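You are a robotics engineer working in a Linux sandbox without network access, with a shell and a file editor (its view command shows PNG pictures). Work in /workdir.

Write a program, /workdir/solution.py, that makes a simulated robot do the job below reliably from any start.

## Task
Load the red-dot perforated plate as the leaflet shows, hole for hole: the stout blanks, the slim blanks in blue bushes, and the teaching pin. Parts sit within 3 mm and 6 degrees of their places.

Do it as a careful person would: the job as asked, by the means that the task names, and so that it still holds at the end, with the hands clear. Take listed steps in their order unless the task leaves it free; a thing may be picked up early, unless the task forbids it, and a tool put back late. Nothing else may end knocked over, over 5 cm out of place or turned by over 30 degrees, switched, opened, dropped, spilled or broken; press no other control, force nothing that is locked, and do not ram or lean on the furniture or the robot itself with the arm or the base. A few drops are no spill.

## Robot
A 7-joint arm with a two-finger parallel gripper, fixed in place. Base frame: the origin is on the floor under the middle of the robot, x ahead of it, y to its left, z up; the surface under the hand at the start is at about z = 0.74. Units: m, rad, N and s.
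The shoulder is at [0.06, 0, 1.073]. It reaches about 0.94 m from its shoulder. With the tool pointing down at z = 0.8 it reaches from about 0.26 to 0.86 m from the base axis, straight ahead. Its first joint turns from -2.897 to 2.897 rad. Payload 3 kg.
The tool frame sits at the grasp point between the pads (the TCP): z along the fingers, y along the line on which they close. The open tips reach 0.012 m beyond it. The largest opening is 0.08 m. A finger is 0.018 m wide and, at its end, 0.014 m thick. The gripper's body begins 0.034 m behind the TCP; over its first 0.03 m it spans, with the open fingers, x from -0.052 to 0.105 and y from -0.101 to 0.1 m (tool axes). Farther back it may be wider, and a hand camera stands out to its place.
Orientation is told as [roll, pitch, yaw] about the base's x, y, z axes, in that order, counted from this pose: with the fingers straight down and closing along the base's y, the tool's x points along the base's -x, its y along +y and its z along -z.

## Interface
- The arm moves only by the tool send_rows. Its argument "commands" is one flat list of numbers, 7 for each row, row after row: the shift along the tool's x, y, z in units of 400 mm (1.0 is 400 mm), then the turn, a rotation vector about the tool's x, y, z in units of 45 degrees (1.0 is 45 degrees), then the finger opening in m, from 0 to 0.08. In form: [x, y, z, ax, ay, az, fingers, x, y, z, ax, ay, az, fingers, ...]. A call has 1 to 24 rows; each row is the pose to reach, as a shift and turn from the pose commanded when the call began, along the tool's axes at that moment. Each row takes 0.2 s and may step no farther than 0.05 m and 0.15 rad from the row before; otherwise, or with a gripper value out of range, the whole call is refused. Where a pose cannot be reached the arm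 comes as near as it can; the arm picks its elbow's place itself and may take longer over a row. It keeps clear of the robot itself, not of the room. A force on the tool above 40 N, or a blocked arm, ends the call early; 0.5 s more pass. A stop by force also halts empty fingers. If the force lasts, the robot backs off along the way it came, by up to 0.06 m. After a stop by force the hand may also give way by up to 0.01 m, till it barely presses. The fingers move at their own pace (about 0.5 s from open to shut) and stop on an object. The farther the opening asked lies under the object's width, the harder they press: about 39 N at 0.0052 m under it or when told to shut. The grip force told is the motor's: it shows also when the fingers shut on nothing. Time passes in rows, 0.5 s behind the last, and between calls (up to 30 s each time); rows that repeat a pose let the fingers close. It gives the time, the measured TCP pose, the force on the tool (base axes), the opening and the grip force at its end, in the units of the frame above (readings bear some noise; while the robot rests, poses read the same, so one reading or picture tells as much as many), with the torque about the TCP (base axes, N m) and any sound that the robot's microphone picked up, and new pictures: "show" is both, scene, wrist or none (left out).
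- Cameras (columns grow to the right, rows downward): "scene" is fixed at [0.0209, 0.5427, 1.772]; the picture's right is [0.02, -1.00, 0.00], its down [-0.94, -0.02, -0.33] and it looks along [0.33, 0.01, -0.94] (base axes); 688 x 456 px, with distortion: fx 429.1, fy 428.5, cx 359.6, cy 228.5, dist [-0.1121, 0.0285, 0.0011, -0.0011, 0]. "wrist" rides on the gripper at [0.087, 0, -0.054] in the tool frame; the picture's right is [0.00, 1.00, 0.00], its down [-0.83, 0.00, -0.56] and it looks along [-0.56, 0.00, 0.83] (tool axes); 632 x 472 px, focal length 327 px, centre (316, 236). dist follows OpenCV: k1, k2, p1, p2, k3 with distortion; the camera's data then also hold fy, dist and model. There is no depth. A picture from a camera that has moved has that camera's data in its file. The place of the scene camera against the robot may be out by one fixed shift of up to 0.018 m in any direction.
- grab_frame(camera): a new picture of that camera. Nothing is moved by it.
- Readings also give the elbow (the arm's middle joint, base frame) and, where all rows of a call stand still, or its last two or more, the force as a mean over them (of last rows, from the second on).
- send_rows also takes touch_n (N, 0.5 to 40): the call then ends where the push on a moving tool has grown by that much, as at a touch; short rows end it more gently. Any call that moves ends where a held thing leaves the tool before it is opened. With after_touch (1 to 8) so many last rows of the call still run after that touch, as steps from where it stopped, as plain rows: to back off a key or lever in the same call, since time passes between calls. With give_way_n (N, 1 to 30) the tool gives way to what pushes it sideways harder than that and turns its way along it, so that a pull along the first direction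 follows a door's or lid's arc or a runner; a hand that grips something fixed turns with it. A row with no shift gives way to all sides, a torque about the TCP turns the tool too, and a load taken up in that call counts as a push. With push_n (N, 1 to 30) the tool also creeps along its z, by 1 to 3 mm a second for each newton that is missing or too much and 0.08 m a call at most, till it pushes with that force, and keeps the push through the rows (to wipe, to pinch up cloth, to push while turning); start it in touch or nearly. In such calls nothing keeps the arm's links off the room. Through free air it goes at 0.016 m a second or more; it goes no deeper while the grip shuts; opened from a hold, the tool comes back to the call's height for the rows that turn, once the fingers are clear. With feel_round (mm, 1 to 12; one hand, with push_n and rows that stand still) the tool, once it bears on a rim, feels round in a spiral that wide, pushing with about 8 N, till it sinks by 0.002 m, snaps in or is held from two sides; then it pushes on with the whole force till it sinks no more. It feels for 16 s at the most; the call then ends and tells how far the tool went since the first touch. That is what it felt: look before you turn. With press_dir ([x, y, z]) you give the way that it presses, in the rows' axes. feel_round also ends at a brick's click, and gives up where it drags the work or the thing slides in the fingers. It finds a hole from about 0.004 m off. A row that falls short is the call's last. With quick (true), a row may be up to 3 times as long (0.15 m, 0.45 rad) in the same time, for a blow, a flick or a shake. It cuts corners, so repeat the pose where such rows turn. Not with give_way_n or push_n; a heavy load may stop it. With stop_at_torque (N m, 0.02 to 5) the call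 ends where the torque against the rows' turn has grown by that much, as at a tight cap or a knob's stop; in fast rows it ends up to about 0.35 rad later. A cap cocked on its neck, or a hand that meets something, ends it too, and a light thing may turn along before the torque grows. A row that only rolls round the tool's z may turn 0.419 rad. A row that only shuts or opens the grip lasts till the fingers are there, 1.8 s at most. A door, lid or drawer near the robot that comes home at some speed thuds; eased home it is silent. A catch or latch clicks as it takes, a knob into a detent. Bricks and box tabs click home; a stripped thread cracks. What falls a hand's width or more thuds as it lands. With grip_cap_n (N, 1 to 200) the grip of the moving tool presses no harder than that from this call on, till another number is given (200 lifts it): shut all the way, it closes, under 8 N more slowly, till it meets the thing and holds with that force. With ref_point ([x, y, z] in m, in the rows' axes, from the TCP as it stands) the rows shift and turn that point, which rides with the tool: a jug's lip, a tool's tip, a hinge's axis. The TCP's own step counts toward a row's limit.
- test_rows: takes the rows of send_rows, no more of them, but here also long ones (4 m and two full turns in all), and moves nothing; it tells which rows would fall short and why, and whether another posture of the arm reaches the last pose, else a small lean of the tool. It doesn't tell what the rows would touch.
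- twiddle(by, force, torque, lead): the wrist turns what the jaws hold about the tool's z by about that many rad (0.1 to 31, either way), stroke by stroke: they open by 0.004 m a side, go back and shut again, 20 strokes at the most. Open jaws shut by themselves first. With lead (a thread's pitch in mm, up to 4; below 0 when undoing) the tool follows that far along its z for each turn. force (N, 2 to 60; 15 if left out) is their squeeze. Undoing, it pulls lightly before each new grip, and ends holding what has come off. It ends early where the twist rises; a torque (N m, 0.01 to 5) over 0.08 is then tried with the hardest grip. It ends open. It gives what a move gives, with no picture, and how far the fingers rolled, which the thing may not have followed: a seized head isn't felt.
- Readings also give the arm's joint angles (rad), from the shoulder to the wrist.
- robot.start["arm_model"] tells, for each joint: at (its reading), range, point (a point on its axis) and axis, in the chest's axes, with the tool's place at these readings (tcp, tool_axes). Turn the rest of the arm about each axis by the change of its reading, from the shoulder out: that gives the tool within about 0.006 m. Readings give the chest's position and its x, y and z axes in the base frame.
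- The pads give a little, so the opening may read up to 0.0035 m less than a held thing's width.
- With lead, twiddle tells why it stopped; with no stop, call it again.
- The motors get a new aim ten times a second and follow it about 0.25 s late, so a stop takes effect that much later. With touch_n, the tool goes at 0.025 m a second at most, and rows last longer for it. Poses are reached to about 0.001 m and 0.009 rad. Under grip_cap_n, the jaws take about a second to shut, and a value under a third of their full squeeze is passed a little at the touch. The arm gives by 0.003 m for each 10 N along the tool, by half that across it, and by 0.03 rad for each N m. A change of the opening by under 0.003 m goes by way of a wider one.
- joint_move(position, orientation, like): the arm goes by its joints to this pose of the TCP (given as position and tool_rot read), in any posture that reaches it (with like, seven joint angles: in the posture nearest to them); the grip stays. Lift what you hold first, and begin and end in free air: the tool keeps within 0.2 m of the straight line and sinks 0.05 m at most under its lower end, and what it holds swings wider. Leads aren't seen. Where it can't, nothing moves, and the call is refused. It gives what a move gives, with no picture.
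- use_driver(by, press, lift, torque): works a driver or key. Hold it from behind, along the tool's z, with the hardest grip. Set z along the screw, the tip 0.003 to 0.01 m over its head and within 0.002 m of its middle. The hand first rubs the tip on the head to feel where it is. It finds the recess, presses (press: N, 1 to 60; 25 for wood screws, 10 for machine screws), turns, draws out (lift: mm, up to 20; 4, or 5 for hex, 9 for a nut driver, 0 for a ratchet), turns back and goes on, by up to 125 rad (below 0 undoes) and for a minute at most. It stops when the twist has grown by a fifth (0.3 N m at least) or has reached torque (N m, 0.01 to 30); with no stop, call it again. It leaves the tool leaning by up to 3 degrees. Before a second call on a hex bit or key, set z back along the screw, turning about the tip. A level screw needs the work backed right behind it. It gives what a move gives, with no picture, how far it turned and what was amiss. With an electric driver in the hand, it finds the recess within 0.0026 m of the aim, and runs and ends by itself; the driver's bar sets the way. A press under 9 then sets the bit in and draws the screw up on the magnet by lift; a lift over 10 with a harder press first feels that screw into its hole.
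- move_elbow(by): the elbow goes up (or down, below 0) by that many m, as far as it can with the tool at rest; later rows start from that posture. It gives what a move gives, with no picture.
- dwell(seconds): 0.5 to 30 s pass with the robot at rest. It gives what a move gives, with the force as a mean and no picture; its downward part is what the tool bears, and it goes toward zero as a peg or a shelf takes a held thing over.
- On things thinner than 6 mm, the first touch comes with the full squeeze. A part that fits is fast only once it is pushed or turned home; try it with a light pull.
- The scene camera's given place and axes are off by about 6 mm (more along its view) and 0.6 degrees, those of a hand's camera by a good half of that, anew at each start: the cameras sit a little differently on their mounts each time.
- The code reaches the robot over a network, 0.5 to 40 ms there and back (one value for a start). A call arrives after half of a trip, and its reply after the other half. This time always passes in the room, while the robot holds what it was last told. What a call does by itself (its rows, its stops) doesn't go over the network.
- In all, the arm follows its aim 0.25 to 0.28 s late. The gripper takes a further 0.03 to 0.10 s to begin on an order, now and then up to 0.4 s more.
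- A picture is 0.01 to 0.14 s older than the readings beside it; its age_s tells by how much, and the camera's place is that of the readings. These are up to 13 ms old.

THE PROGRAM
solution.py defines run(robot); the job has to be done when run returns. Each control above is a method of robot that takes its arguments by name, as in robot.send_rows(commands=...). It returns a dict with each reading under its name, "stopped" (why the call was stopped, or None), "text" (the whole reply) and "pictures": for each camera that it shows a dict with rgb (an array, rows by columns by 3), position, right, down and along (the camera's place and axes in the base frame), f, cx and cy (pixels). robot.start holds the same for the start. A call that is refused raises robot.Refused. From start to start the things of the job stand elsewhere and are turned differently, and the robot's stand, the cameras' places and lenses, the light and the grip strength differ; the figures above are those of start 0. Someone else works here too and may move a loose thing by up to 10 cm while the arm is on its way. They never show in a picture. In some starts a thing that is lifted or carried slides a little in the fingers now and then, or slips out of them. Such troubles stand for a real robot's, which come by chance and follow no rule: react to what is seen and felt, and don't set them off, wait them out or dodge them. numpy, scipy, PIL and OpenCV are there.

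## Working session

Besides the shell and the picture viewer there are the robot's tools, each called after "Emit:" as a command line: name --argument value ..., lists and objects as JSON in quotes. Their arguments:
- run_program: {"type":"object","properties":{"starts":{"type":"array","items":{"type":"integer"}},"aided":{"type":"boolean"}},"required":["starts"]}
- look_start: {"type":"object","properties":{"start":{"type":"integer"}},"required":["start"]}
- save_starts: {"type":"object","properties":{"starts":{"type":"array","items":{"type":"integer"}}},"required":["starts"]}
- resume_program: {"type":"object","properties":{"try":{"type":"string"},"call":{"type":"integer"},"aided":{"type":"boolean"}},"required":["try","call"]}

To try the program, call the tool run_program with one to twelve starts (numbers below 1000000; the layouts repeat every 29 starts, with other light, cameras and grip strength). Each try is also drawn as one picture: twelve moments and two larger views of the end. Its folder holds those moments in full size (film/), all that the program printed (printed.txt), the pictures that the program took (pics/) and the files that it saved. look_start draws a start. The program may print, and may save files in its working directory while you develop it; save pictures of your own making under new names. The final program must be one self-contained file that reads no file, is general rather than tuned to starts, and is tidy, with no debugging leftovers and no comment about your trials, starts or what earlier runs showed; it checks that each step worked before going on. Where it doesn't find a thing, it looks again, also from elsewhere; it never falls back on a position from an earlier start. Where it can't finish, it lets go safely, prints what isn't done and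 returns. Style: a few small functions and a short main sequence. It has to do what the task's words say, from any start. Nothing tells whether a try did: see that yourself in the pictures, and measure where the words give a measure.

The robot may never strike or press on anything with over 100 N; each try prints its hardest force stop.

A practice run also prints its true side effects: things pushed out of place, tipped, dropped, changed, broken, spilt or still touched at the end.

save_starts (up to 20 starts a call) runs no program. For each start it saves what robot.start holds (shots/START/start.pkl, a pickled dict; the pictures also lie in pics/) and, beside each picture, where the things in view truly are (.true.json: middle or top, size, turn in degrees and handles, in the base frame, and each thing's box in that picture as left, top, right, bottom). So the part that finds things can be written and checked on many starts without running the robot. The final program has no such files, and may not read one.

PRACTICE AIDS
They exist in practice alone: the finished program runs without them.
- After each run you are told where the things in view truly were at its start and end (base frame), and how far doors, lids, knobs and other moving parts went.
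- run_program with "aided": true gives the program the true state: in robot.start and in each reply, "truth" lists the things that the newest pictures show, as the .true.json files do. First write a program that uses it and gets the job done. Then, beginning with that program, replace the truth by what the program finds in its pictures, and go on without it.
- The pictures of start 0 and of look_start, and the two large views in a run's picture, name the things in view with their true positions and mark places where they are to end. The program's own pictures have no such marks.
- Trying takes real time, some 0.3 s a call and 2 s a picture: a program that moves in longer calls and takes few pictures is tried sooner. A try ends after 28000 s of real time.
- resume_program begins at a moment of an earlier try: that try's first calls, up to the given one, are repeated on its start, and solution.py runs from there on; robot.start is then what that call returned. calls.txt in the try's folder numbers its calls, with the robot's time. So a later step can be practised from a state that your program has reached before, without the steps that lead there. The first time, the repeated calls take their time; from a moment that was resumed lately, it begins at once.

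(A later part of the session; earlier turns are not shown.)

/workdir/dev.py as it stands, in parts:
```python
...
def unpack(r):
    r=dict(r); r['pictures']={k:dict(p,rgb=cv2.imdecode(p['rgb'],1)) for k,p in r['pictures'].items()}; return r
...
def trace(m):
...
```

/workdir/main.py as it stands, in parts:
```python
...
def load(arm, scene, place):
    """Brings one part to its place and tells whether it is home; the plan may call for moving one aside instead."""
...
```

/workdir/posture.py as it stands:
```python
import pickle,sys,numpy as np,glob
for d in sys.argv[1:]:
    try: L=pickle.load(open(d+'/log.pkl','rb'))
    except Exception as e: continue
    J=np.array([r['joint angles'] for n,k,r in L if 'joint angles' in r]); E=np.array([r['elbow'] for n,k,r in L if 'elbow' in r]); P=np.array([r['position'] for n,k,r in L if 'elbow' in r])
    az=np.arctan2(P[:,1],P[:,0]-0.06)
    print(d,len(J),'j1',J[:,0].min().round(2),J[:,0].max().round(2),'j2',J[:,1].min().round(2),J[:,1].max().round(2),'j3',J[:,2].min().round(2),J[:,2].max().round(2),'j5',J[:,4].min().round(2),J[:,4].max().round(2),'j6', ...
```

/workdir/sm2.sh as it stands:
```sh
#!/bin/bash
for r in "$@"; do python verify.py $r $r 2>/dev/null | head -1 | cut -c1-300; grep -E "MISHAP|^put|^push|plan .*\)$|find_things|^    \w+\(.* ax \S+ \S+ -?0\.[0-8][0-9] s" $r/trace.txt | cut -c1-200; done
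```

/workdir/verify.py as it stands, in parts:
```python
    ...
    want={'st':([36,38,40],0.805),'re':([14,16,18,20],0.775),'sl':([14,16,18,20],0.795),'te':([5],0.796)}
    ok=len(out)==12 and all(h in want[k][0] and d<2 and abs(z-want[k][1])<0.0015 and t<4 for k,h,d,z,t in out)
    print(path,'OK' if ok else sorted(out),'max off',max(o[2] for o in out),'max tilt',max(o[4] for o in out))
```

Emit:
run_program --starts '[60,67,73,77,79,82,61,69]' --aided true

```text
start 60: the program ran to its end; ended at 754 s after 404 calls; force stops 0; side effects: none; picture: runs/033_start60/film.png
truly, at the start (base frame, m): stout carbide blank middle [0.302, 0.608, 0.796], turned 164.0 degrees; stout carbide blank middle [0.344, 0.596, 0.796], turned 164.0 degrees; stout carbide blank middle [0.386, 0.584, 0.796], turned 164.0 degrees; teaching pin middle [0.46, 0.646, 0.781], turned 48.0 degrees; reducing bush middle [0.547, 0.288, 0.756], turned 86.0 degrees; slim carbide blank middle [0.695, 0.322, 0.786], turned 135.0 degrees; reducing bush middle [0.638, 0.341, 0.75], turned 23.0 degrees; slim carbide blank middle [0.726, 0.291, 0.786], turned 135.0 degrees; reducing bush middle [0.755, 0.338, 0.756], turned 178.0 degrees; slim carbide blank middle [0.757, 0.26, 0.786], turned 135.0 degrees; reducing bush middle [0.709, 0.135, 0.756], turned -87.0 degrees; slim carbide blank middle [0.788, 0.228, 0.786], turned 135.0 degrees; red-dot perforated plate middle [0.544, 0.453, 0.767], turned -45.0 degrees; wide blank holder middle [0.722, 0.256, 0.755], turned -45.0 degrees
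truly, at the end (base frame, m): stout carbide blank middle [0.554, 0.527, 0.805], turned 142.0 degrees; stout carbide blank middle [0.586, 0.494, 0.805], turned 132.0 degrees; stout carbide blank middle [0.618, 0.461, 0.805], turned 120.0 degrees; teaching pin middle [0.536, 0.379, 0.796], turned 40.0 degrees; reducing bush middle [0.488, 0.494, 0.775], turned 80.0 degrees; slim carbide blank middle [0.488, 0.494, 0.795], turned 117.0 degrees; reducing bush middle [0.585, 0.395, 0.775], turned -123.0 degrees; slim carbide blank middle [0.52, 0.461, 0.795], turned 116.0 degrees; reducing bush middle [0.52, 0.461, 0.775], turned 124.0 degrees; slim carbide blank middle [0.553, 0.429, 0.795], turned 138.0 degrees; reducing bush middle [0.553, 0.428, 0.775], turned -53.0 degrees; slim carbide blank middle [0.585, 0.394, 0.795], turned 154.0 degrees; narrow blank holder middle [0.323, 0.602, 0.755], turned -16.0 degrees
Looking again: the bush is not in the fingers.
The plate is loaded.

start 67: the program ran to its end; ended at 684 s after 377 calls; force stops 0; side effects: none; picture: runs/033_start67/film.png
truly, at the start (base frame, m): stout carbide blank middle [0.588, 0.381, 0.796], turned 82.0 degrees; stout carbide blank middle [0.582, 0.337, 0.796], turned 82.0 degrees; stout carbide blank middle [0.575, 0.294, 0.796], turned 82.0 degrees; teaching pin middle [0.824, 0.414, 0.781], turned -91.0 degrees; reducing bush middle [0.728, -0.076, 0.756], turned 81.0 degrees; slim carbide blank middle [0.668, -0.145, 0.786], turned 98.0 degrees; reducing bush middle [0.763, 0.099, 0.756], turned -159.0 degrees; slim carbide blank middle [0.675, -0.189, 0.786], turned 98.0 degrees; reducing bush middle [0.746, -0.119, 0.756], turned -12.0 degrees; slim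 carbide blank middle [0.681, -0.232, 0.786], turned 98.0 degrees; reducing bush middle [0.474, -0.224, 0.756], turned -158.0 degrees; slim carbide blank middle [0.687, -0.276, 0.786], turned 98.0 degrees; red-dot perforated plate middle [0.655, 0.085, 0.767], turned -90.0 degrees
truly, at the end (base frame, m): stout carbide blank middle [0.714, 0.039, 0.805], turned 50.0 degrees; teaching pin middle [0.597, 0.039, 0.796], turned -82.0 degrees; reducing bush middle [0.644, 0.153, 0.775], turned -154.0 degrees; slim carbide blank middle [0.645, 0.153, 0.795], turned 75.0 degrees; reducing bush middle [0.643, 0.016, 0.775], turned -125.0 degrees; slim carbide blank middle [0.644, 0.062, 0.795], turned 80.0 degrees; reducing bush middle [0.644, 0.062, 0.775], turned -139.0 degrees; slim carbide blank middle [0.643, 0.016, 0.795], turned 112.0 degrees; narrow blank holder middle [0.585, 0.359, 0.755], turned -98.0 degrees
The plate is loaded.

start 73: the program ran to its end; ended at 558 s after 307 calls; force stops 0; side effects: none; picture: runs/033_start73/film.png
truly, at the start (base frame, m): stout carbide blank middle [0.615, 0.417, 0.796], turned 80.0 degrees; stout carbide blank middle [0.608, 0.373, 0.796], turned 80.0 degrees; stout carbide blank middle [0.601, 0.33, 0.796], turned 80.0 degrees; teaching pin middle [0.517, 0.152, 0.781], turned -96.0 degrees; reducing bush middle [0.786, 0.038, 0.756], turned 140.0 degrees; slim carbide blank middle [0.658, -0.115, 0.786], turned 106.0 degrees; reducing bush middle [0.501, -0.156, 0.756], turned -48.0 degrees; slim carbide blank middle [0.67, -0.157, 0.786], turned 106.0 degrees; reducing bush middle [0.768, -0.078, 0.756], turned -172.0 degrees; slim carbide blank middle [0.682, -0.199, 0.786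], turned 106.0 degrees; reducing bush middle [0.808, -0.157, 0.756], turned 57.0 degrees; slim carbide blank middle [0.693, -0.242, 0.786], turned 106.0 degrees; red-dot perforated plate middle [0.655, 0.085, 0.767], turned -90.0 degrees
truly, at the end (base frame, m): stout carbide blank middle [0.714, 0.131, 0.805], turned 55.0 degrees; stout carbide blank middle [0.714, 0.085, 0.805], turned 48.0 degrees; stout carbide blank middle [0.714, 0.039, 0.805], turned 52.0 degrees; teaching pin middle [0.597, 0.039, 0.796], turned -110.0 degrees; reducing bush middle [0.643, 0.016, 0.775], turned 161.0 degrees; slim carbide blank middle [0.643, 0.155, 0.795], turned 74.0 degrees; reducing bush middle [0.644, 0.108, 0.775], turned -94.0 degrees; slim carbide blank middle [0.644, 0.108, 0.795], turned 62.0 degrees; reducing bush middle [0.643, 0.155, 0.775], turned -157.0 degrees; slim carbide blank middle [0.643, 0.062, 0.795], turned 152.0 degrees; reducing bush middle [0.643, 0.062, 0.775], turned 70.0 degrees; slim carbide blank middle [0.643, 0.016, 0.795], turned 122.0 degrees; narrow blank holder middle [0.612, 0.395, 0.755], turned -100.0 degrees
The plate is loaded.

start 77: the program ran to its end; ended at 631 s after 360 calls; force stops 0; side effects: none; picture: runs/033_start77/film.png
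truly, at the start (base frame, m): stout carbide blank middle [0.585, 0.271, 0.796], turned 77.0 degrees; stout carbide blank middle [0.575, 0.228, 0.796], turned 77.0 degrees; stout carbide blank middle [0.565, 0.185, 0.796], turned 77.0 degrees; teaching pin middle [0.744, 0.182, 0.781], turned -148.0 degrees; reducing bush middle [0.567, -0.336, 0.756], turned 106.0 degrees; slim carbide blank middle [0.704, -0.235, 0.786], turned 100.0 degrees; reducing bush middle [0.78, 0.033, 0.756], turned 12.0 degrees; slim carbide blank middle [0.712, -0.278, 0.786], turned 100.0 degrees; reducing bush middle [0.778, -0.232, 0.756], turned 8.0 degrees; slim carbide blank middle [0.719, -0.321, 0.786], turned 100.0 degrees; reducing bush middle [0.52, -0.162, 0.756], turned -92.0 degrees; slim carbide blank middle [0.727, -0.365, 0.786], turned 100.0 degrees; wide blank holder middle [0.689, -0.304, 0.755], turned -80.0 degrees
truly, at the end (base frame, m): stout carbide blank middle [0.713, 0.031, 0.805], turned 55.0 degrees; stout carbide blank middle [0.714, -0.014, 0.805], turned 58.0 degrees; stout carbide blank middle [0.714, -0.061, 0.805], turned 46.0 degrees; teaching pin middle [0.596, -0.062, 0.796], turned -169.0 degrees; reducing bush middle [0.644, -0.037, 0.775], turned 138.0 degrees; slim carbide blank middle [0.643, 0.054, 0.795], turned 74.0 degrees; reducing bush middle [0.644, 0.054, 0.775], turned 148.0 degrees; slim carbide blank middle [0.644, 0.007, 0.795], turned 118.0 degrees; reducing bush middle [0.643, -0.083, 0.775], turned 76.0 degrees; slim carbide blank middle [0.644, -0.037, 0.795], turned 151.0 degrees; reducing bush middle [0.644, 0.008, 0.775], turned -136.0 degrees; narrow blank holder middle [0.58, 0.249, 0.755], turned -103.0 degrees
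The plate is loaded.

start 79: the program ran to its end; ended at 921 s after 473 calls; force stops 0; side effects: none; picture: runs/033_start79/film.png
truly, at the start (base frame, m): stout carbide blank middle [0.274, 0.71, 0.796], turned 135.0 degrees; stout carbide blank middle [0.305, 0.678, 0.796], turned 135.0 degrees; stout carbide blank middle [0.336, 0.647, 0.796], turned 135.0 degrees; teaching pin middle [0.434, 0.373, 0.781], turned -100.0 degrees; reducing bush middle [0.732, 0.16, 0.756], turned 97.0 degrees; slim carbide blank middle [0.691, 0.38, 0.786], turned 137.0 degrees; reducing bush middle [0.63, 0.223, 0.756], turned -64.0 degrees; slim carbide blank middle [0.723, 0.35, 0.786], turned 137.0 degrees; reducing bush middle [0.615, 0.392, 0.756], turned -162.0 degrees; slim carbide blank middle [0.755, 0.32, 0.786], turned 137.0 degrees; reducing bush middle [0.607, 0.276, 0.756], turned 101.0 degrees; slim carbide blank middle [0.787, 0.29, 0.786], turned 137.0 degrees; red-dot perforated plate middle [0.509, 0.488, 0.767], turned -45.0 degrees; narrow blank holder middle [0.29, 0.694, 0.755], turned -45.0 degrees; leaflet middle [0.692, 0.642, 0.873], turned -41.0 degrees; wide blank holder middle [0.721, 0.315, 0.755], turned -43.0 degrees
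truly, at the end (base frame, m): stout carbide blank middle [0.518, 0.561, 0.805], turned 113.0 degrees; stout carbide blank middle [0.55, 0.529, 0.805], turned 112.0 degrees; stout carbide blank middle [0.583, 0.497, 0.805], turned 111.0 degrees; teaching pin middle [0.5, 0.414, 0.796], turned -107.0 degrees; reducing bush middle [0.484, 0.496, 0.775], turned 86.0 degrees; slim carbide blank middle [0.451, 0.527, 0.795], turned 120.0 degrees; reducing bush middle [0.452, 0.527, 0.775], turned -68.0 degrees; slim carbide blank middle [0.484, 0.496, 0.795], turned 107.0 degrees; reducing bush middle [0.518, 0.463, 0.775], turned -169.0 degrees; slim carbide blank middle [0.518, 0.463, 0.795], turned 134.0 degrees; reducing bush middle [0.55, 0.43, 0.775], turned -11.0 degrees; slim carbide blank middle [0.55, 0.43, 0.795], turned 168.0 degrees; narrow blank holder middle [0.29, 0.694, 0.755], turned -45.0 degrees
Looking again: the fingers did not close on the bush.
The plate is loaded.

start 82: the program ran to its end; ended at 685 s after 356 calls; force stops 0; side effects: none; picture: runs/033_start82/film.png
truly, at the start (base frame, m): stout carbide blank middle [0.325, 0.751, 0.796], turned 160.0 degrees; stout carbide blank middle [0.366, 0.736, 0.796], turned 160.0 degrees; stout carbide blank middle [0.408, 0.721, 0.796], turned 160.0 degrees; teaching pin middle [0.305, 0.63, 0.781], turned -170.0 degrees; reducing bush middle [0.712, 0.426, 0.756], turned 111.0 degrees; slim carbide blank middle [0.564, 0.361, 0.786], turned 147.0 degrees; reducing bush middle [0.738, 0.24, 0.756], turned -100.0 degrees; slim carbide blank middle [0.601, 0.337, 0.786], turned 147.0 degrees; reducing bush middle [0.414, 0.423, 0.756], turned 11.0 degrees;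 slim carbide blank middle [0.638, 0.313, 0.786], turned 147.0 degrees; reducing bush middle [0.764, 0.218, 0.756], turned 3.0 degrees; slim carbide blank middle [0.675, 0.289, 0.786], turned 147.0 degrees; red-dot perforated plate middle [0.474, 0.523, 0.767], turned -45.0 degrees
truly, at the end (base frame, m): stout carbide blank middle [0.483, 0.598, 0.805], turned 150.0 degrees; stout carbide blank middle [0.515, 0.565, 0.805], turned 144.0 degrees; stout carbide blank middle [0.548, 0.532, 0.805], turned 132.0 degrees; teaching pin middle [0.465, 0.449, 0.796], turned 169.0 degrees; reducing bush middle [0.449, 0.53, 0.775], turned 78.0 degrees; slim carbide blank middle [0.417, 0.564, 0.795], turned 118.0 degrees; reducing bush middle [0.514, 0.467, 0.775], turned -12.0 degrees; slim carbide blank middle [0.45, 0.531, 0.795], turned 112.0 degrees; reducing bush middle [0.417, 0.563, 0.775], turned -16.0 degrees; slim carbide blank middle [0.482, 0.5, 0.795], turned 140.0 degrees; reducing bush middle [0.482, 0.5, 0.775], turned -28.0 degrees; slim carbide blank middle [0.514, 0.467, 0.795], turned 179.0 degrees; narrow blank holder middle [0.346, 0.743, 0.755], turned -20.0 degrees
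The plate is loaded.

start 61: the program ran to its end; ended at 907 s after 470 calls; force stops 0; side effects: none; picture: runs/033_start61/film.png
truly, at the start (base frame, m): stout carbide blank middle [0.57, 0.307, 0.796], turned 101.0 degrees; stout carbide blank middle [0.579, 0.263, 0.796], turned 101.0 degrees; stout carbide blank middle [0.587, 0.22, 0.796], turned 101.0 degrees; teaching pin middle [0.659, 0.239, 0.781], turned 146.0 degrees; reducing bush middle [0.489, -0.244, 0.756], turned 110.0 degrees; slim carbide blank middle [0.729, -0.187, 0.786], turned 87.0 degrees; reducing bush middle [0.508, -0.023, 0.756], turned -40.0 degrees; slim carbide blank middle [0.727, -0.231, 0.786], turned 87.0 degrees; reducing bush middle [0.874, -0.224, 0.756], turned -13.0 degrees; slim carbide blank middle [0.725, -0.275, 0.786], turned 87.0 degrees; reducing bush middle [0.562, -0.18, 0.756], turned -4.0 degrees; slim carbide blank middle [0.723, -0.319, 0.786], turned 87.0 degrees; wide blank holder middle [0.699, -0.252, 0.755], turned -93.0 degrees; red-dot perforated plate middle [0.655, 0.035, 0.767], turned -90.0 degrees
truly, at the end (base frame, m): stout carbide blank middle [0.714, 0.034, 0.805], turned 73.0 degrees; stout carbide blank middle [0.714, 0.081, 0.805], turned 83.0 degrees; stout carbide blank middle [0.714, -0.012, 0.805], turned 71.0 degrees; teaching pin middle [0.597, -0.011, 0.796], turned 87.0 degrees; reducing bush middle [0.644, 0.012, 0.775], turned 139.0 degrees; slim carbide blank middle [0.643, 0.103, 0.795], turned 73.0 degrees; reducing bush middle [0.644, 0.103, 0.775], turned -58.0 degrees; slim carbide blank middle [0.645, 0.058, 0.795], turned 60.0 degrees; reducing bush middle [0.643, -0.035, 0.775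], turned -10.0 degrees; slim carbide blank middle [0.643, 0.012, 0.795], turned 82.0 degrees; reducing bush middle [0.645, 0.058, 0.775], turned -43.0 degrees; slim carbide blank middle [0.643, -0.035, 0.795], turned 104.0 degrees; narrow blank holder middle [0.574, 0.285, 0.755], turned -79.0 degrees
Looking again: the stout is not in the fingers.
The plate is loaded.

start 69: the program ran to its end; ended at 575 s after 329 calls; force stops 0; side effects: none; picture: runs/033_start69/film.png
truly, at the start (base frame, m): stout carbide blank middle [0.378, 0.741, 0.796], turned 121.0 degrees; stout carbide blank middle [0.401, 0.704, 0.796], turned 121.0 degrees; stout carbide blank middle [0.424, 0.666, 0.796], turned 121.0 degrees; teaching pin middle [0.466, 0.803, 0.781], turned 65.0 degrees; reducing bush middle [0.838, 0.361, 0.756], turned -101.0 degrees; slim carbide blank middle [0.684, 0.325, 0.786], turned 126.0 degrees; reducing bush middle [0.804, 0.28, 0.756], turned 57.0 degrees; slim carbide blank middle [0.71, 0.289, 0.786], turned 126.0 degrees; reducing bush middle [0.738, 0.414, 0.756], turned 93.0 degrees; slim carbide blank middle [0.736, 0.253, 0.786], turned 126.0 degrees; reducing bush middle [0.513, 0.24, 0.756], turned 13.0 degrees; slim carbide blank middle [0.762, 0.218, 0.786], turned 126.0 degrees; red-dot perforated plate middle [0.509, 0.488, 0.767], turned -45.0 degrees; wide blank holder middle [0.701, 0.255, 0.755], turned -54.0 degrees
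truly, at the end (base frame, m): stout carbide blank middle [0.518, 0.562, 0.805], turned 146.0 degrees; stout carbide blank middle [0.55, 0.53, 0.805], turned 116.0 degrees; stout carbide blank middle [0.583, 0.497, 0.805], turned 104.0 degrees; teaching pin middle [0.5, 0.414, 0.796], turned 22.0 degrees; reducing bush middle [0.518, 0.464, 0.775], turned -21.0 degrees; slim carbide blank middle [0.452, 0.529, 0.795], turned 123.0 degrees; reducing bush middle [0.55, 0.431, 0.775], turned -42.0 degrees; slim carbide blank middle [0.484, 0.495, 0.795], turned 111.0 degrees; reducing bush middle [0.452, 0.529, 0.775], turned 121.0 degrees; slim carbide blank middle [0.518, 0.464, 0.795], turned 128.0 degrees; reducing bush middle [0.484, 0.495, 0.775], turned -32.0 degrees; slim carbide blank middle [0.549, 0.431, 0.795], turned 151.0 degrees; narrow blank holder middle [0.39, 0.722, 0.755], turned -59.0 degrees
The plate is loaded.
```

```bash
cd /workdir; ./sm2.sh runs/033_start* | grep -v find_things; python posture.py runs/033*; grep -h UNWIND runs/033*/trace.txt
```

```text
runs/033_start60 OK max off 1.8 max tilt 0
    bush(0.6310 0.3572 0.7491 ax 0.38 -0.92 0.05 s0.87)
[34 5.9s] plan bush(0.6310 0.3572 0.7491 ax 0.38 -0.92 0.05 s0.87) down 0.010 [8.7] pick [0.6376 0.3412 0.7548 1.9636 0.0451] place [ 0.5406  0.1362  0.7548 -0.5236  0.1508] bush(0.5550 0.1278 0.7471 
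    bush(0.5537 0.1278 0.7509 ax -0.87 0.50 -0.07 s0.88)
[175] MISHAP the bush is not in the fingers
    bush(0.5536 0.1279 0.7507 ax -0.86 0.50 -0.07 s0.87)
runs/033_start61 [('re', 14, np.float64(0.7), 0.775, 0), ('re', 16, np.float64(1.1), 0.775, 0), ('re', 18, np.float64(0.4), 0.775, 0), ('re', 20, np.float64(0.9), 0.775, 0), ('sl', 14, np.float64(1.3), 0.795, 0), ('sl', 16, np.float64(1.1), 0.795, 0), ('sl', 18, np.float64(0.8), 0.795, 0), ('sl', 20
[67] MISHAP the stout is not in the fingers
    pin(0.6578 0.2408 0.7509 ax 0.62 0.78 -0.00 s0.89)
    stout(0.7050 0.1781 0.7483 ax -0.82 0.57 0.02 s0.56)
[118 3.7s] plan stout(0.6228 0.2350 0.7504 ax 0.82 -0.57 -0.02 s0.56) [6.1] pick [ 0.6895  0.1889  0.754  -0.606   0.0212] place [0.3846 0.4102 0.7539 1.5708 0.    ] stout(0.3846 0.3292 0.7471 ax 0.00
    pin(0.6575 0.2408 0.7508 ax 0.62 0.78 -0.02 s0.91)
    stout(0.3840 0.3277 0.7461 ax 0.00 1.00 0.02 s0.82)
[365 1.5s] plan pin(0.6575 0.2408 0.7508 ax 0.62 0.78 -0.02 s0.91) [5.3] pick [0.6925 0.2846 0.7549 0.8986 0.0159] place [ 0.4152 -0.3665  0.755  -0.      0.    ] pin(0.3592 -0.3665 0.7500 ax 1.00 0.0
    pin(0.3589 -0.3632 0.7503 ax 1.00 -0.00 -0.00 s0.84)
runs/033_start67 [('re', 14, np.float64(1.4), 0.775, 0), ('re', 16, np.float64(0.4), 0.775, 0), ('re', 18, np.float64(0.7), 0.775, 0), ('re', 20, np.float64(0.4), 0.775, 0), ('sl', 14, np.float64(2.1), 0.795, 0), ('sl', 16, np.float64(0.4), 0.795, 0), ('sl', 18, np.float64(0.7), 0.795, 0), ('sl', 20
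[34 2.8s] plan bush(0.7629 0.0990 0.7400 ax 0.00 0.00 1.00 s0.82) [2.0] pick [0.7629 0.099  0.7725 0.29   0.    ] place [0.4091 0.3573 0.7725 1.347  0.    ] bush(0.4091 0.3573 0.7400 ax 0.00 0.00 1.00
runs/033_start69 OK max off 1.4 max tilt 0
runs/033_start73 OK max off 1.4 max tilt 0
runs/033_start77 OK max off 1.6 max tilt 0
runs/033_start79 OK max off 1.7 max tilt 0
[114] MISHAP the fingers did not close on the bush
    bush(0.5952 0.3006 0.7469 ax 0.08 0.99 0.15 s0.89)
[192 8.1s] plan bush(0.5952 0.3006 0.7469 ax 0.08 0.99 0.15 s0.89) down 0.010 [7.7, 9.7] pick [0.5967 0.3181 0.7545 1.4869 0.026 ] place [0.2198 0.4747 0.7547 2.0944 0.0237] bush(0.2286 0.4595 0.7471 
    bush(0.2285 0.4599 0.7475 ax -0.49 0.86 0.15 s0.81)
[265 3.5s] plan bush(0.6072 0.2755 0.7737 ax 0.00 0.00 -1.00 s0.90) [8.2] pick [0.604  0.2769 0.7561 2.7164 0.7854] place [ 0.5427  0.1512  0.7561  1.0472 -0.5062] bush(0.5307 0.1304 0.7587 ax 0.48 0.
    bush(0.5266 0.1211 0.7477 ax 0.51 0.85 0.13 s0.86)
runs/033_start82 OK max off 1.4 max tilt 0
[161 3.9s] plan bush(0.7391 0.2403 0.7736 ax -0.00 0.00 -1.00 s0.92) [8.3] pick [ 0.7403  0.237   0.7563 -1.2099  0.7854] place [ 0.1927  0.4879  0.7564  2.0944 -0.5062] bush(0.2047 0.4671 0.7589 ax -
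    bush(0.2055 0.4655 0.7471 ax -0.51 0.85 0.14 s0.88)
runs/033_start60 293 j1 -0.28 1.0 j2 -0.33 1.14 j3 -0.16 0.92 j5 -1.97 0.48 j6 -0.03 1.47 j7 -2.3 1.03 elbow z 1.13
runs/033_start61 342 j1 -2.18 0.93 j2 -0.62 1.38 j3 -0.81 1.94 j5 -1.27 2.21 j6 0.1 1.94 j7 -2.92 2.08 elbow z 1.06
runs/033_start67 282 j1 -2.18 0.45 j2 -0.54 1.31 j3 -0.12 2.05 j5 -0.73 0.93 j6 -0.08 1.47 j7 -2.34 0.96 elbow z 1.075
runs/033_start69 250 j1 -0.02 1.06 j2 -0.27 1.55 j3 -0.18 0.76 j5 -2.0 0.47 j6 0.25 1.8 j7 -2.77 1.04 elbow z 1.011
runs/033_start73 229 j1 -0.35 0.48 j2 -0.38 1.1 j3 -0.22 0.47 j5 -0.62 0.53 j6 0.26 1.44 j7 -2.35 0.92 elbow z 1.14
runs/033_start77 282 j1 -0.74 0.14 j2 -0.2 1.13 j3 -0.04 0.8 j5 -0.77 0.44 j6 0.3 1.47 j7 -2.25 0.98 elbow z 1.134
runs/033_start79 345 j1 -1.76 1.16 j2 -0.2 1.15 j3 -0.23 1.97 j5 -1.74 0.53 j6 -0.2 1.79 j7 -2.35 1.21 elbow z 1.144
runs/033_start82 261 j1 -1.51 1.25 j2 -0.82 1.13 j3 -0.35 2.01 j5 -0.8 1.11 j6 -0.16 1.78 j7 -2.4 1.09 elbow z 1.131
[442] UNWIND [-2.18, -0.618, 1.939, 2.023, 1.005, 1.344, 0.623]
[349] UNWIND [-2.178, -0.543, 2.049, 2.016, 0.934, 1.286, 0.663]
[285] UNWIND [-1.759, 0.595, 1.972, 2.52, -0.319, 0.545, -0.616]
[188] UNWIND [-1.513, -0.815, 2.014, 1.73, 1.11, 1.485, 0.672]
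```

```bash
cd /workdir; python verify.py runs/033_start61 runs/033_start67 | sed 's/np.float64//g'; python - <<'E'
import pickle,numpy as np
np.set_printoptions(precision=2,suppress=True,linewidth=200)
for s,c in ((61,442),(67,349),(79,285),(82,188)):
    L=pickle.load(open(f'/workdir/runs/033_start{s}/log.pkl','rb')); print(s)
    for i in range(c-7,c+5):
        n,k,r=L[i]
        if n!='grab_frame': print(i,n,np.array(r['position']),np.array(r['tool_rot']),np.array(r['joint angles']),np.array(r['elbow']))
E
```

```text
runs/033_start61 [('re', 14, (0.7), 0.775, 0), ('re', 16, (1.1), 0.775, 0), ('re', 18, (0.4), 0.775, 0), ('re', 20, (0.9), 0.775, 0), ('sl', 14, (1.3), 0.795, 0), ('sl', 16, (1.1), 0.795, 0), ('sl', 18, (0.8), 0.795, 0), ('sl', 20, (0.9), 0.795, 0), ('st', 36, (0.6), 0.805, 180), ('st', 38, (0.5), 0.805, 0), ('st', 40, (0.5), 0.805, 0), ('te', 5, (0.2), 0.796, 0)] max off 1.3 max tilt 180
runs/033_start67 [('re', 14, (1.4), 0.775, 0), ('re', 16, (0.4), 0.775, 0), ('re', 18, (0.7), 0.775, 0), ('re', 20, (0.4), 0.775, 0), ('sl', 14, (2.1), 0.795, 0), ('sl', 16, (0.4), 0.795, 0), ('sl', 18, (0.7), 0.795, 0), ('sl', 20, (0.4), 0.795, 0), ('st', 36, (0.5), 0.805, 0), ('st', 38, (0.5), 0.805, 0), ('st', 40, (0.5), 0.805, 0), ('te', 5, (0.5), 0.796, 0)] max off 2.1 max tilt 0
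61
435 send_rows [ 0.59 -0.02  0.82] [ 0.01 -0.87  0.53] [-0.73  0.48  0.63  2.31  2.21  0.38 -2.92] [ 0.25 -0.1   1.32]
436 send_rows [ 0.59 -0.02  0.82] [ 0.01 -0.87  0.53] [-0.73  0.48  0.63  2.31  2.21  0.38 -2.92] [ 0.25 -0.1   1.32]
437 send_rows [ 0.59 -0.02  0.87] [ 0.01 -0.87  0.53] [-0.78  0.33  0.7   2.38  2.09  0.37 -2.72] [ 0.21 -0.08  1.35]
439 send_rows [ 0.59 -0.02  0.92] [ 0.01 -0.87  0.53] [-0.81  0.16  0.76  2.43  1.94  0.39 -2.45] [ 0.18 -0.04  1.38]
440 send_rows [ 0.59 -0.02  1.05] [ 0.01 -0.87  0.53] [-0.87 -0.27  0.77  2.49  1.56  0.61 -1.85] [0.09 0.05 1.39]
441 send_rows [0.61 0.01 0.94] [ 0.    0.45 -1.34] [-2.18 -0.62  1.94  2.02  1.    1.34  0.62] [0.24 0.13 1.31]
443 send_rows [0.61 0.01 1.05] [ 0.    0.45 -1.34] [-2.04 -0.46  1.75  1.94  0.83  1.47  0.78] [0.2  0.1  1.35]
444 joint_move [0.61 0.01 1.1 ] [-0.   -0.    0.01] [-0.18 -0.02  0.19  2.01  0.    1.14 -0.  ] [0.14 0.   1.39]
445 send_rows [0.64 0.11 0.93] [-0.   -0.05 -0.65] [-0.01  0.29  0.21  2.1  -0.14  0.74  0.95] [0.23 0.02 1.35]
67
342 send_rows [0.6  0.04 0.82] [ 0.   -0.43  0.62] [-0.59  0.51  0.64  2.45  0.31 -0.07 -1.  ] [ 0.26 -0.08  1.32]
343 send_rows [0.6  0.04 0.82] [ 0.   -0.43  0.62] [-0.6   0.51  0.65  2.45  0.31 -0.08 -1.  ] [ 0.26 -0.08  1.32]
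344 send_rows [0.6  0.04 0.86] [ 0.   -0.43  0.62] [-0.69  0.36  0.75  2.48  0.34  0.04 -0.98] [ 0.23 -0.06  1.35]
346 send_rows [0.6  0.04 0.92] [ 0.   -0.43  0.62] [-0.83  0.21  0.91  2.48  0.43  0.17 -1.  ] [ 0.19 -0.04  1.37]
347 send_rows [0.6  0.04 1.05] [ 0.   -0.44  0.62] [-0.91 -0.23  0.93  2.37  0.73  0.66 -1.12] [0.1  0.05 1.39]
348 send_rows [0.61 0.05 0.94] [-0.    0.45 -1.26] [-2.18 -0.54  2.05  2.02  0.93  1.29  0.66] [0.23 0.11 1.32]
350 send_rows [0.61 0.05 1.05] [-0.    0.45 -1.25] [-2.04 -0.34  1.89  1.94  0.73  1.4   0.84] [0.19 0.08 1.36]
351 joint_move [0.61 0.05 1.1 ] [0.   0.01 0.1 ] [-0.1  -0.01  0.19  2.    0.    1.15 -0.  ] [0.14 0.01 1.39]
352 send_rows [0.63 0.16 0.93] [ 0.   -0.05 -0.56] [ 0.07  0.29  0.21  2.08 -0.14  0.74  0.93] [0.23 0.03 1.35]
79
279 send_rows [0.54 0.14 0.79] [ 0.   -0.5   1.05] [-0.65  0.65  0.72  2.53 -0.32 -0.14 -0.83] [ 0.28 -0.1   1.29]
280 send_rows [0.54 0.14 0.76] [ 0.   -0.5   1.05] [-0.58  0.71  0.64  2.51 -0.31 -0.19 -0.84] [ 0.3  -0.1   1.27]
281 send_rows [0.54 0.14 0.76] [ 0.   -0.5   1.05] [-0.56  0.73  0.62  2.49 -0.31 -0.2  -0.85] [ 0.31 -0.1   1.26]
282 send_rows [0.54 0.14 0.76] [ 0.   -0.5   1.05] [-0.56  0.73  0.62  2.49 -0.31 -0.2  -0.85] [ 0.31 -0.1   1.26]
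283 send_rows [0.54 0.14 0.81] [ 0.   -0.5   1.05] [-0.71  0.61  0.79  2.55 -0.33 -0.1  -0.8 ] [ 0.27 -0.11  1.3 ]
284 send_rows [0.54 0.14 0.86] [ 0.   -0.5   1.05] [-0.93  0.53  1.02  2.59 -0.32  0.01 -0.77] [ 0.23 -0.12  1.32]
285 send_rows [0.54 0.14 1.05] [ 0.   -0.5   1.05] [-1.76  0.59  1.97  2.52 -0.32  0.55 -0.62] [ 0.11 -0.16  1.35]
286 send_rows [0.54 0.14 1.05] [ 0.   -0.5   1.05] [-1.76  0.59  1.97  2.52 -0.32  0.54 -0.62] [ 0.11 -0.16  1.35]
287 joint_move [0.59 0.16 1.1 ] [ 0.   -0.    0.29] [-0.12 -0.02  0.4   2.01  0.01  1.14 -0.01] [0.13 0.02 1.39]
288 send_rows [0.5  0.43 0.94] [-0.01  0.45 -0.58] [0.21 0.49 0.52 1.82 0.22 1.04 1.14] [0.26 0.09 1.32]
82
181 send_rows [0.19 0.49 0.76] [ 0.  -0.5  2.1] [ 0.44  0.76  0.83  2.43  0.69 -0.16 -1.76] [0.27 0.17 1.26]
182 send_rows [0.19 0.49 0.76] [ 0.  -0.5  2.1] [ 0.44  0.76  0.83  2.43  0.69 -0.16 -1.76] [0.27 0.17 1.26]
183 send_rows [0.19 0.49 0.81] [ 0.  -0.5  2.1] [ 0.4   0.58  0.89  2.48  0.72 -0.05 -1.69] [0.24 0.14 1.31]
184 send_rows [0.19 0.49 0.86] [ 0.  -0.5  2.1] [ 0.33  0.39  0.97  2.52  0.75  0.09 -1.62] [0.19 0.12 1.34]
185 send_rows [0.19 0.49 1.05] [ 0.  -0.5  2.1] [ 0.24 -0.37  0.94  2.43  0.98  0.86 -1.55] [-0.02  0.05  1.38]
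186 send_rows [0.41 0.47 0.96] [-0.    0.26  0.  ] [-1.26 -0.74  1.93  1.82  0.87  1.39  0.36] [0.07 0.25 1.29]
187 send_rows [0.47 0.47 0.94] [ 0.    0.45 -0.5 ] [-1.51 -0.81  2.01  1.73  1.11  1.49  0.67] [0.12 0.26 1.27]
189 send_rows [0.47 0.47 1.05] [-0.    0.46 -0.5 ] [-1.47 -0.69  1.9   1.63  1.    1.64  0.78] [0.11 0.23 1.3 ]
190 joint_move [0.42 0.42 1.1 ] [ 0.   -0.    0.86] [ 0.7  -0.02  0.15  2.01  0.    1.14  0.  ] [0.11 0.06 1.39]
191 send_rows [0.4  0.56 0.93] [-0.   -0.05  0.2 ] [ 0.89  0.47  0.15  1.8  -0.14  0.84  0.92] [0.19 0.18 1.32]
```

```bash
cd /workdir; cat lookat.py; python - <<'E'
import pickle,numpy as np,cv2,dev
L=pickle.load(open('/workdir/runs/033_start61/log.pkl','rb'))
tiles=[]
pics=[(i,r) for i,(n,k,r) in enumerate(L) if n=='grab_frame' and i>440]
for i,r in pics[:5]:
    p=dev.unpack(r)['pictures']['wrist']; A=np.array([p['right'],p['down'],p['along']]); row=[]
    for y in (0.081,0.034,-0.012):
        c=A@(np.array([0.714,y,0.85])-p['position']); u,v=p['f']*c[:2]/c[2]+[p['cx'],p['cy']]
        t=cv2.getRectSubPix(p['rgb'],(50,50),(float(u),float(v))); row.append(cv2.resize(t,None,fx=5,fy=5,interpolation=cv2.INTER_CUBIC))
    tiles.append(np.vstack(row))
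cv2.imwrite('tmp/a.png',np.hstack(tiles)[...,::-1])
print([(t['name'],t['centre'],t['tilt']) for t in pics[1][1]['truth'] if 'stout' in t['name']])
print([t for t in pics[1][1]['truth'] if 'stout' in t['name']][0])
E
```

```text
"""the best wrist picture of a point in a stretch of a log"""
import pickle,sys,numpy as np,cv2,dev
def best(path,pt,a,b,n=2):
    L=pickle.load(open(path+'/log.pkl','rb')); c=[]
    for i in range(a,min(b,len(L))):
        if L[i][0]!='grab_frame': continue
        p=L[i][2]['pictures']['wrist']; d=np.array(pt)-p['position']; q=np.array([p['right'],p['down'],p['along']])@d
        uv=p['f']*q[:2]/q[2]+[p['cx'],p['cy']]
        if q[2]>0 and 60<uv[0]<570 and 50<uv[1]<330: c.append((np.linalg.norm(d),i,uv))
    out=[]
    for d,i,uv in sorted(c)[:n]:
        im=dev.unpack(L[i][2])['pictures']['wrist']['rgb'][...,::-1].copy(); cv2.circle(im,tuple(int(x) for x in uv),55,(0,255,255),1); out.append(im)
    return out
if __name__=='__main__':
    rows=[np.hstack(best(*eval(a))) for a in sys.argv[1:]]
    im=np.vstack(rows); cv2.imwrite('tmp/a.png',cv2.resize(im,None,fx=0.85,fy=0.85,interpolation=cv2.INTER_AREA))
[('stout carbide blank', [0.714, 0.034, 0.805], 0), ('stout carbide blank', [0.714, 0.081, 0.805], 180), ('stout carbide blank', [0.714, -0.012, 0.805], 0)]
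{'name': 'stout carbide blank', 'centre': [0.714, 0.034, 0.805], 'size': [0.014, 0.014, 0.1], 'yaw': 73.0, 'tilt': 0, 'foot_top_z': [0.755, 0.855]}
```

View /workdir/tmp/a.png

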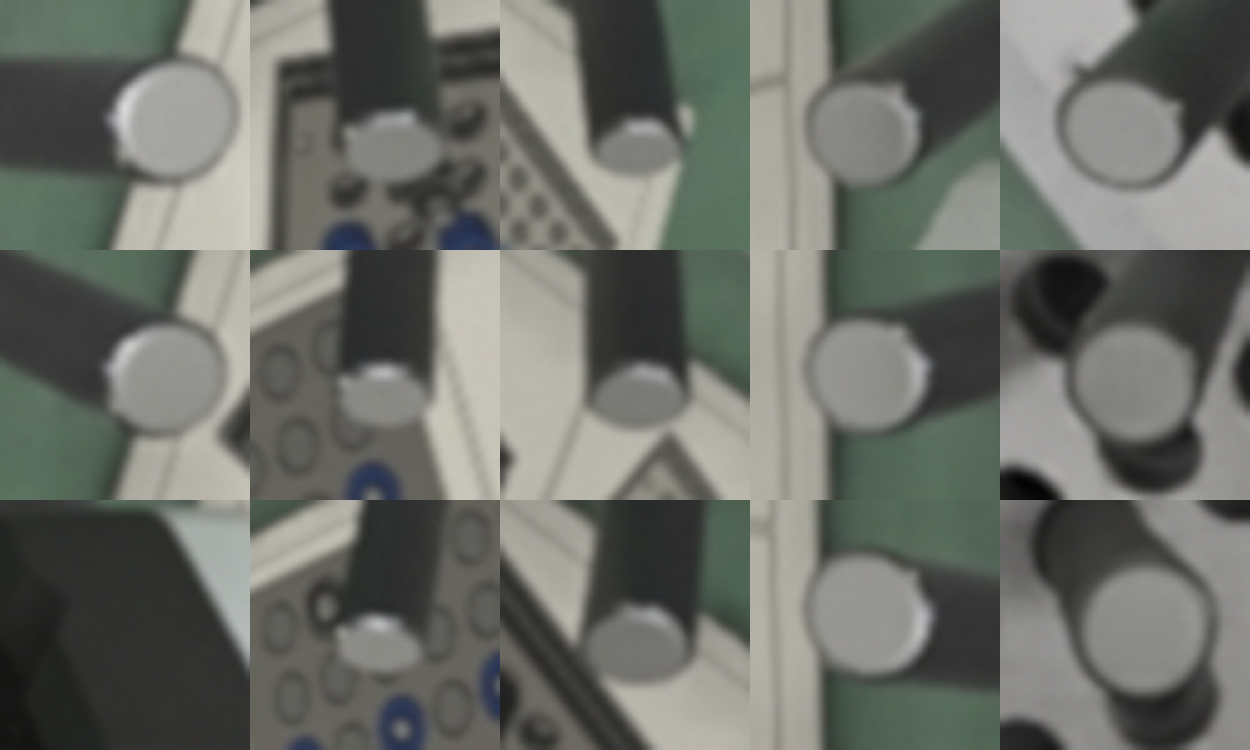

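```bash
cd /workdir; sed -i 's/and t<4 for/and (t<4 or k in("st","sl") and t>176) for/; s/d<2 and/d<2.6 and/' verify.py; cat > sm3.sh <<'E'
#!/bin/bash
for r in "$@"; do python verify.py $r $r 2>/dev/null | head -1 | sed 's/np.float64//g' | cut -c1-500; grep -E "MISHAP|UNWIND|False|plan .*\)$|^    \w+\(.* ax \S+ \S+ -?0\.[0-8][0-9] s" $r/trace.txt | cut -c1-110; done
E
chmod +x sm3.sh
```

```text
(no output)
```

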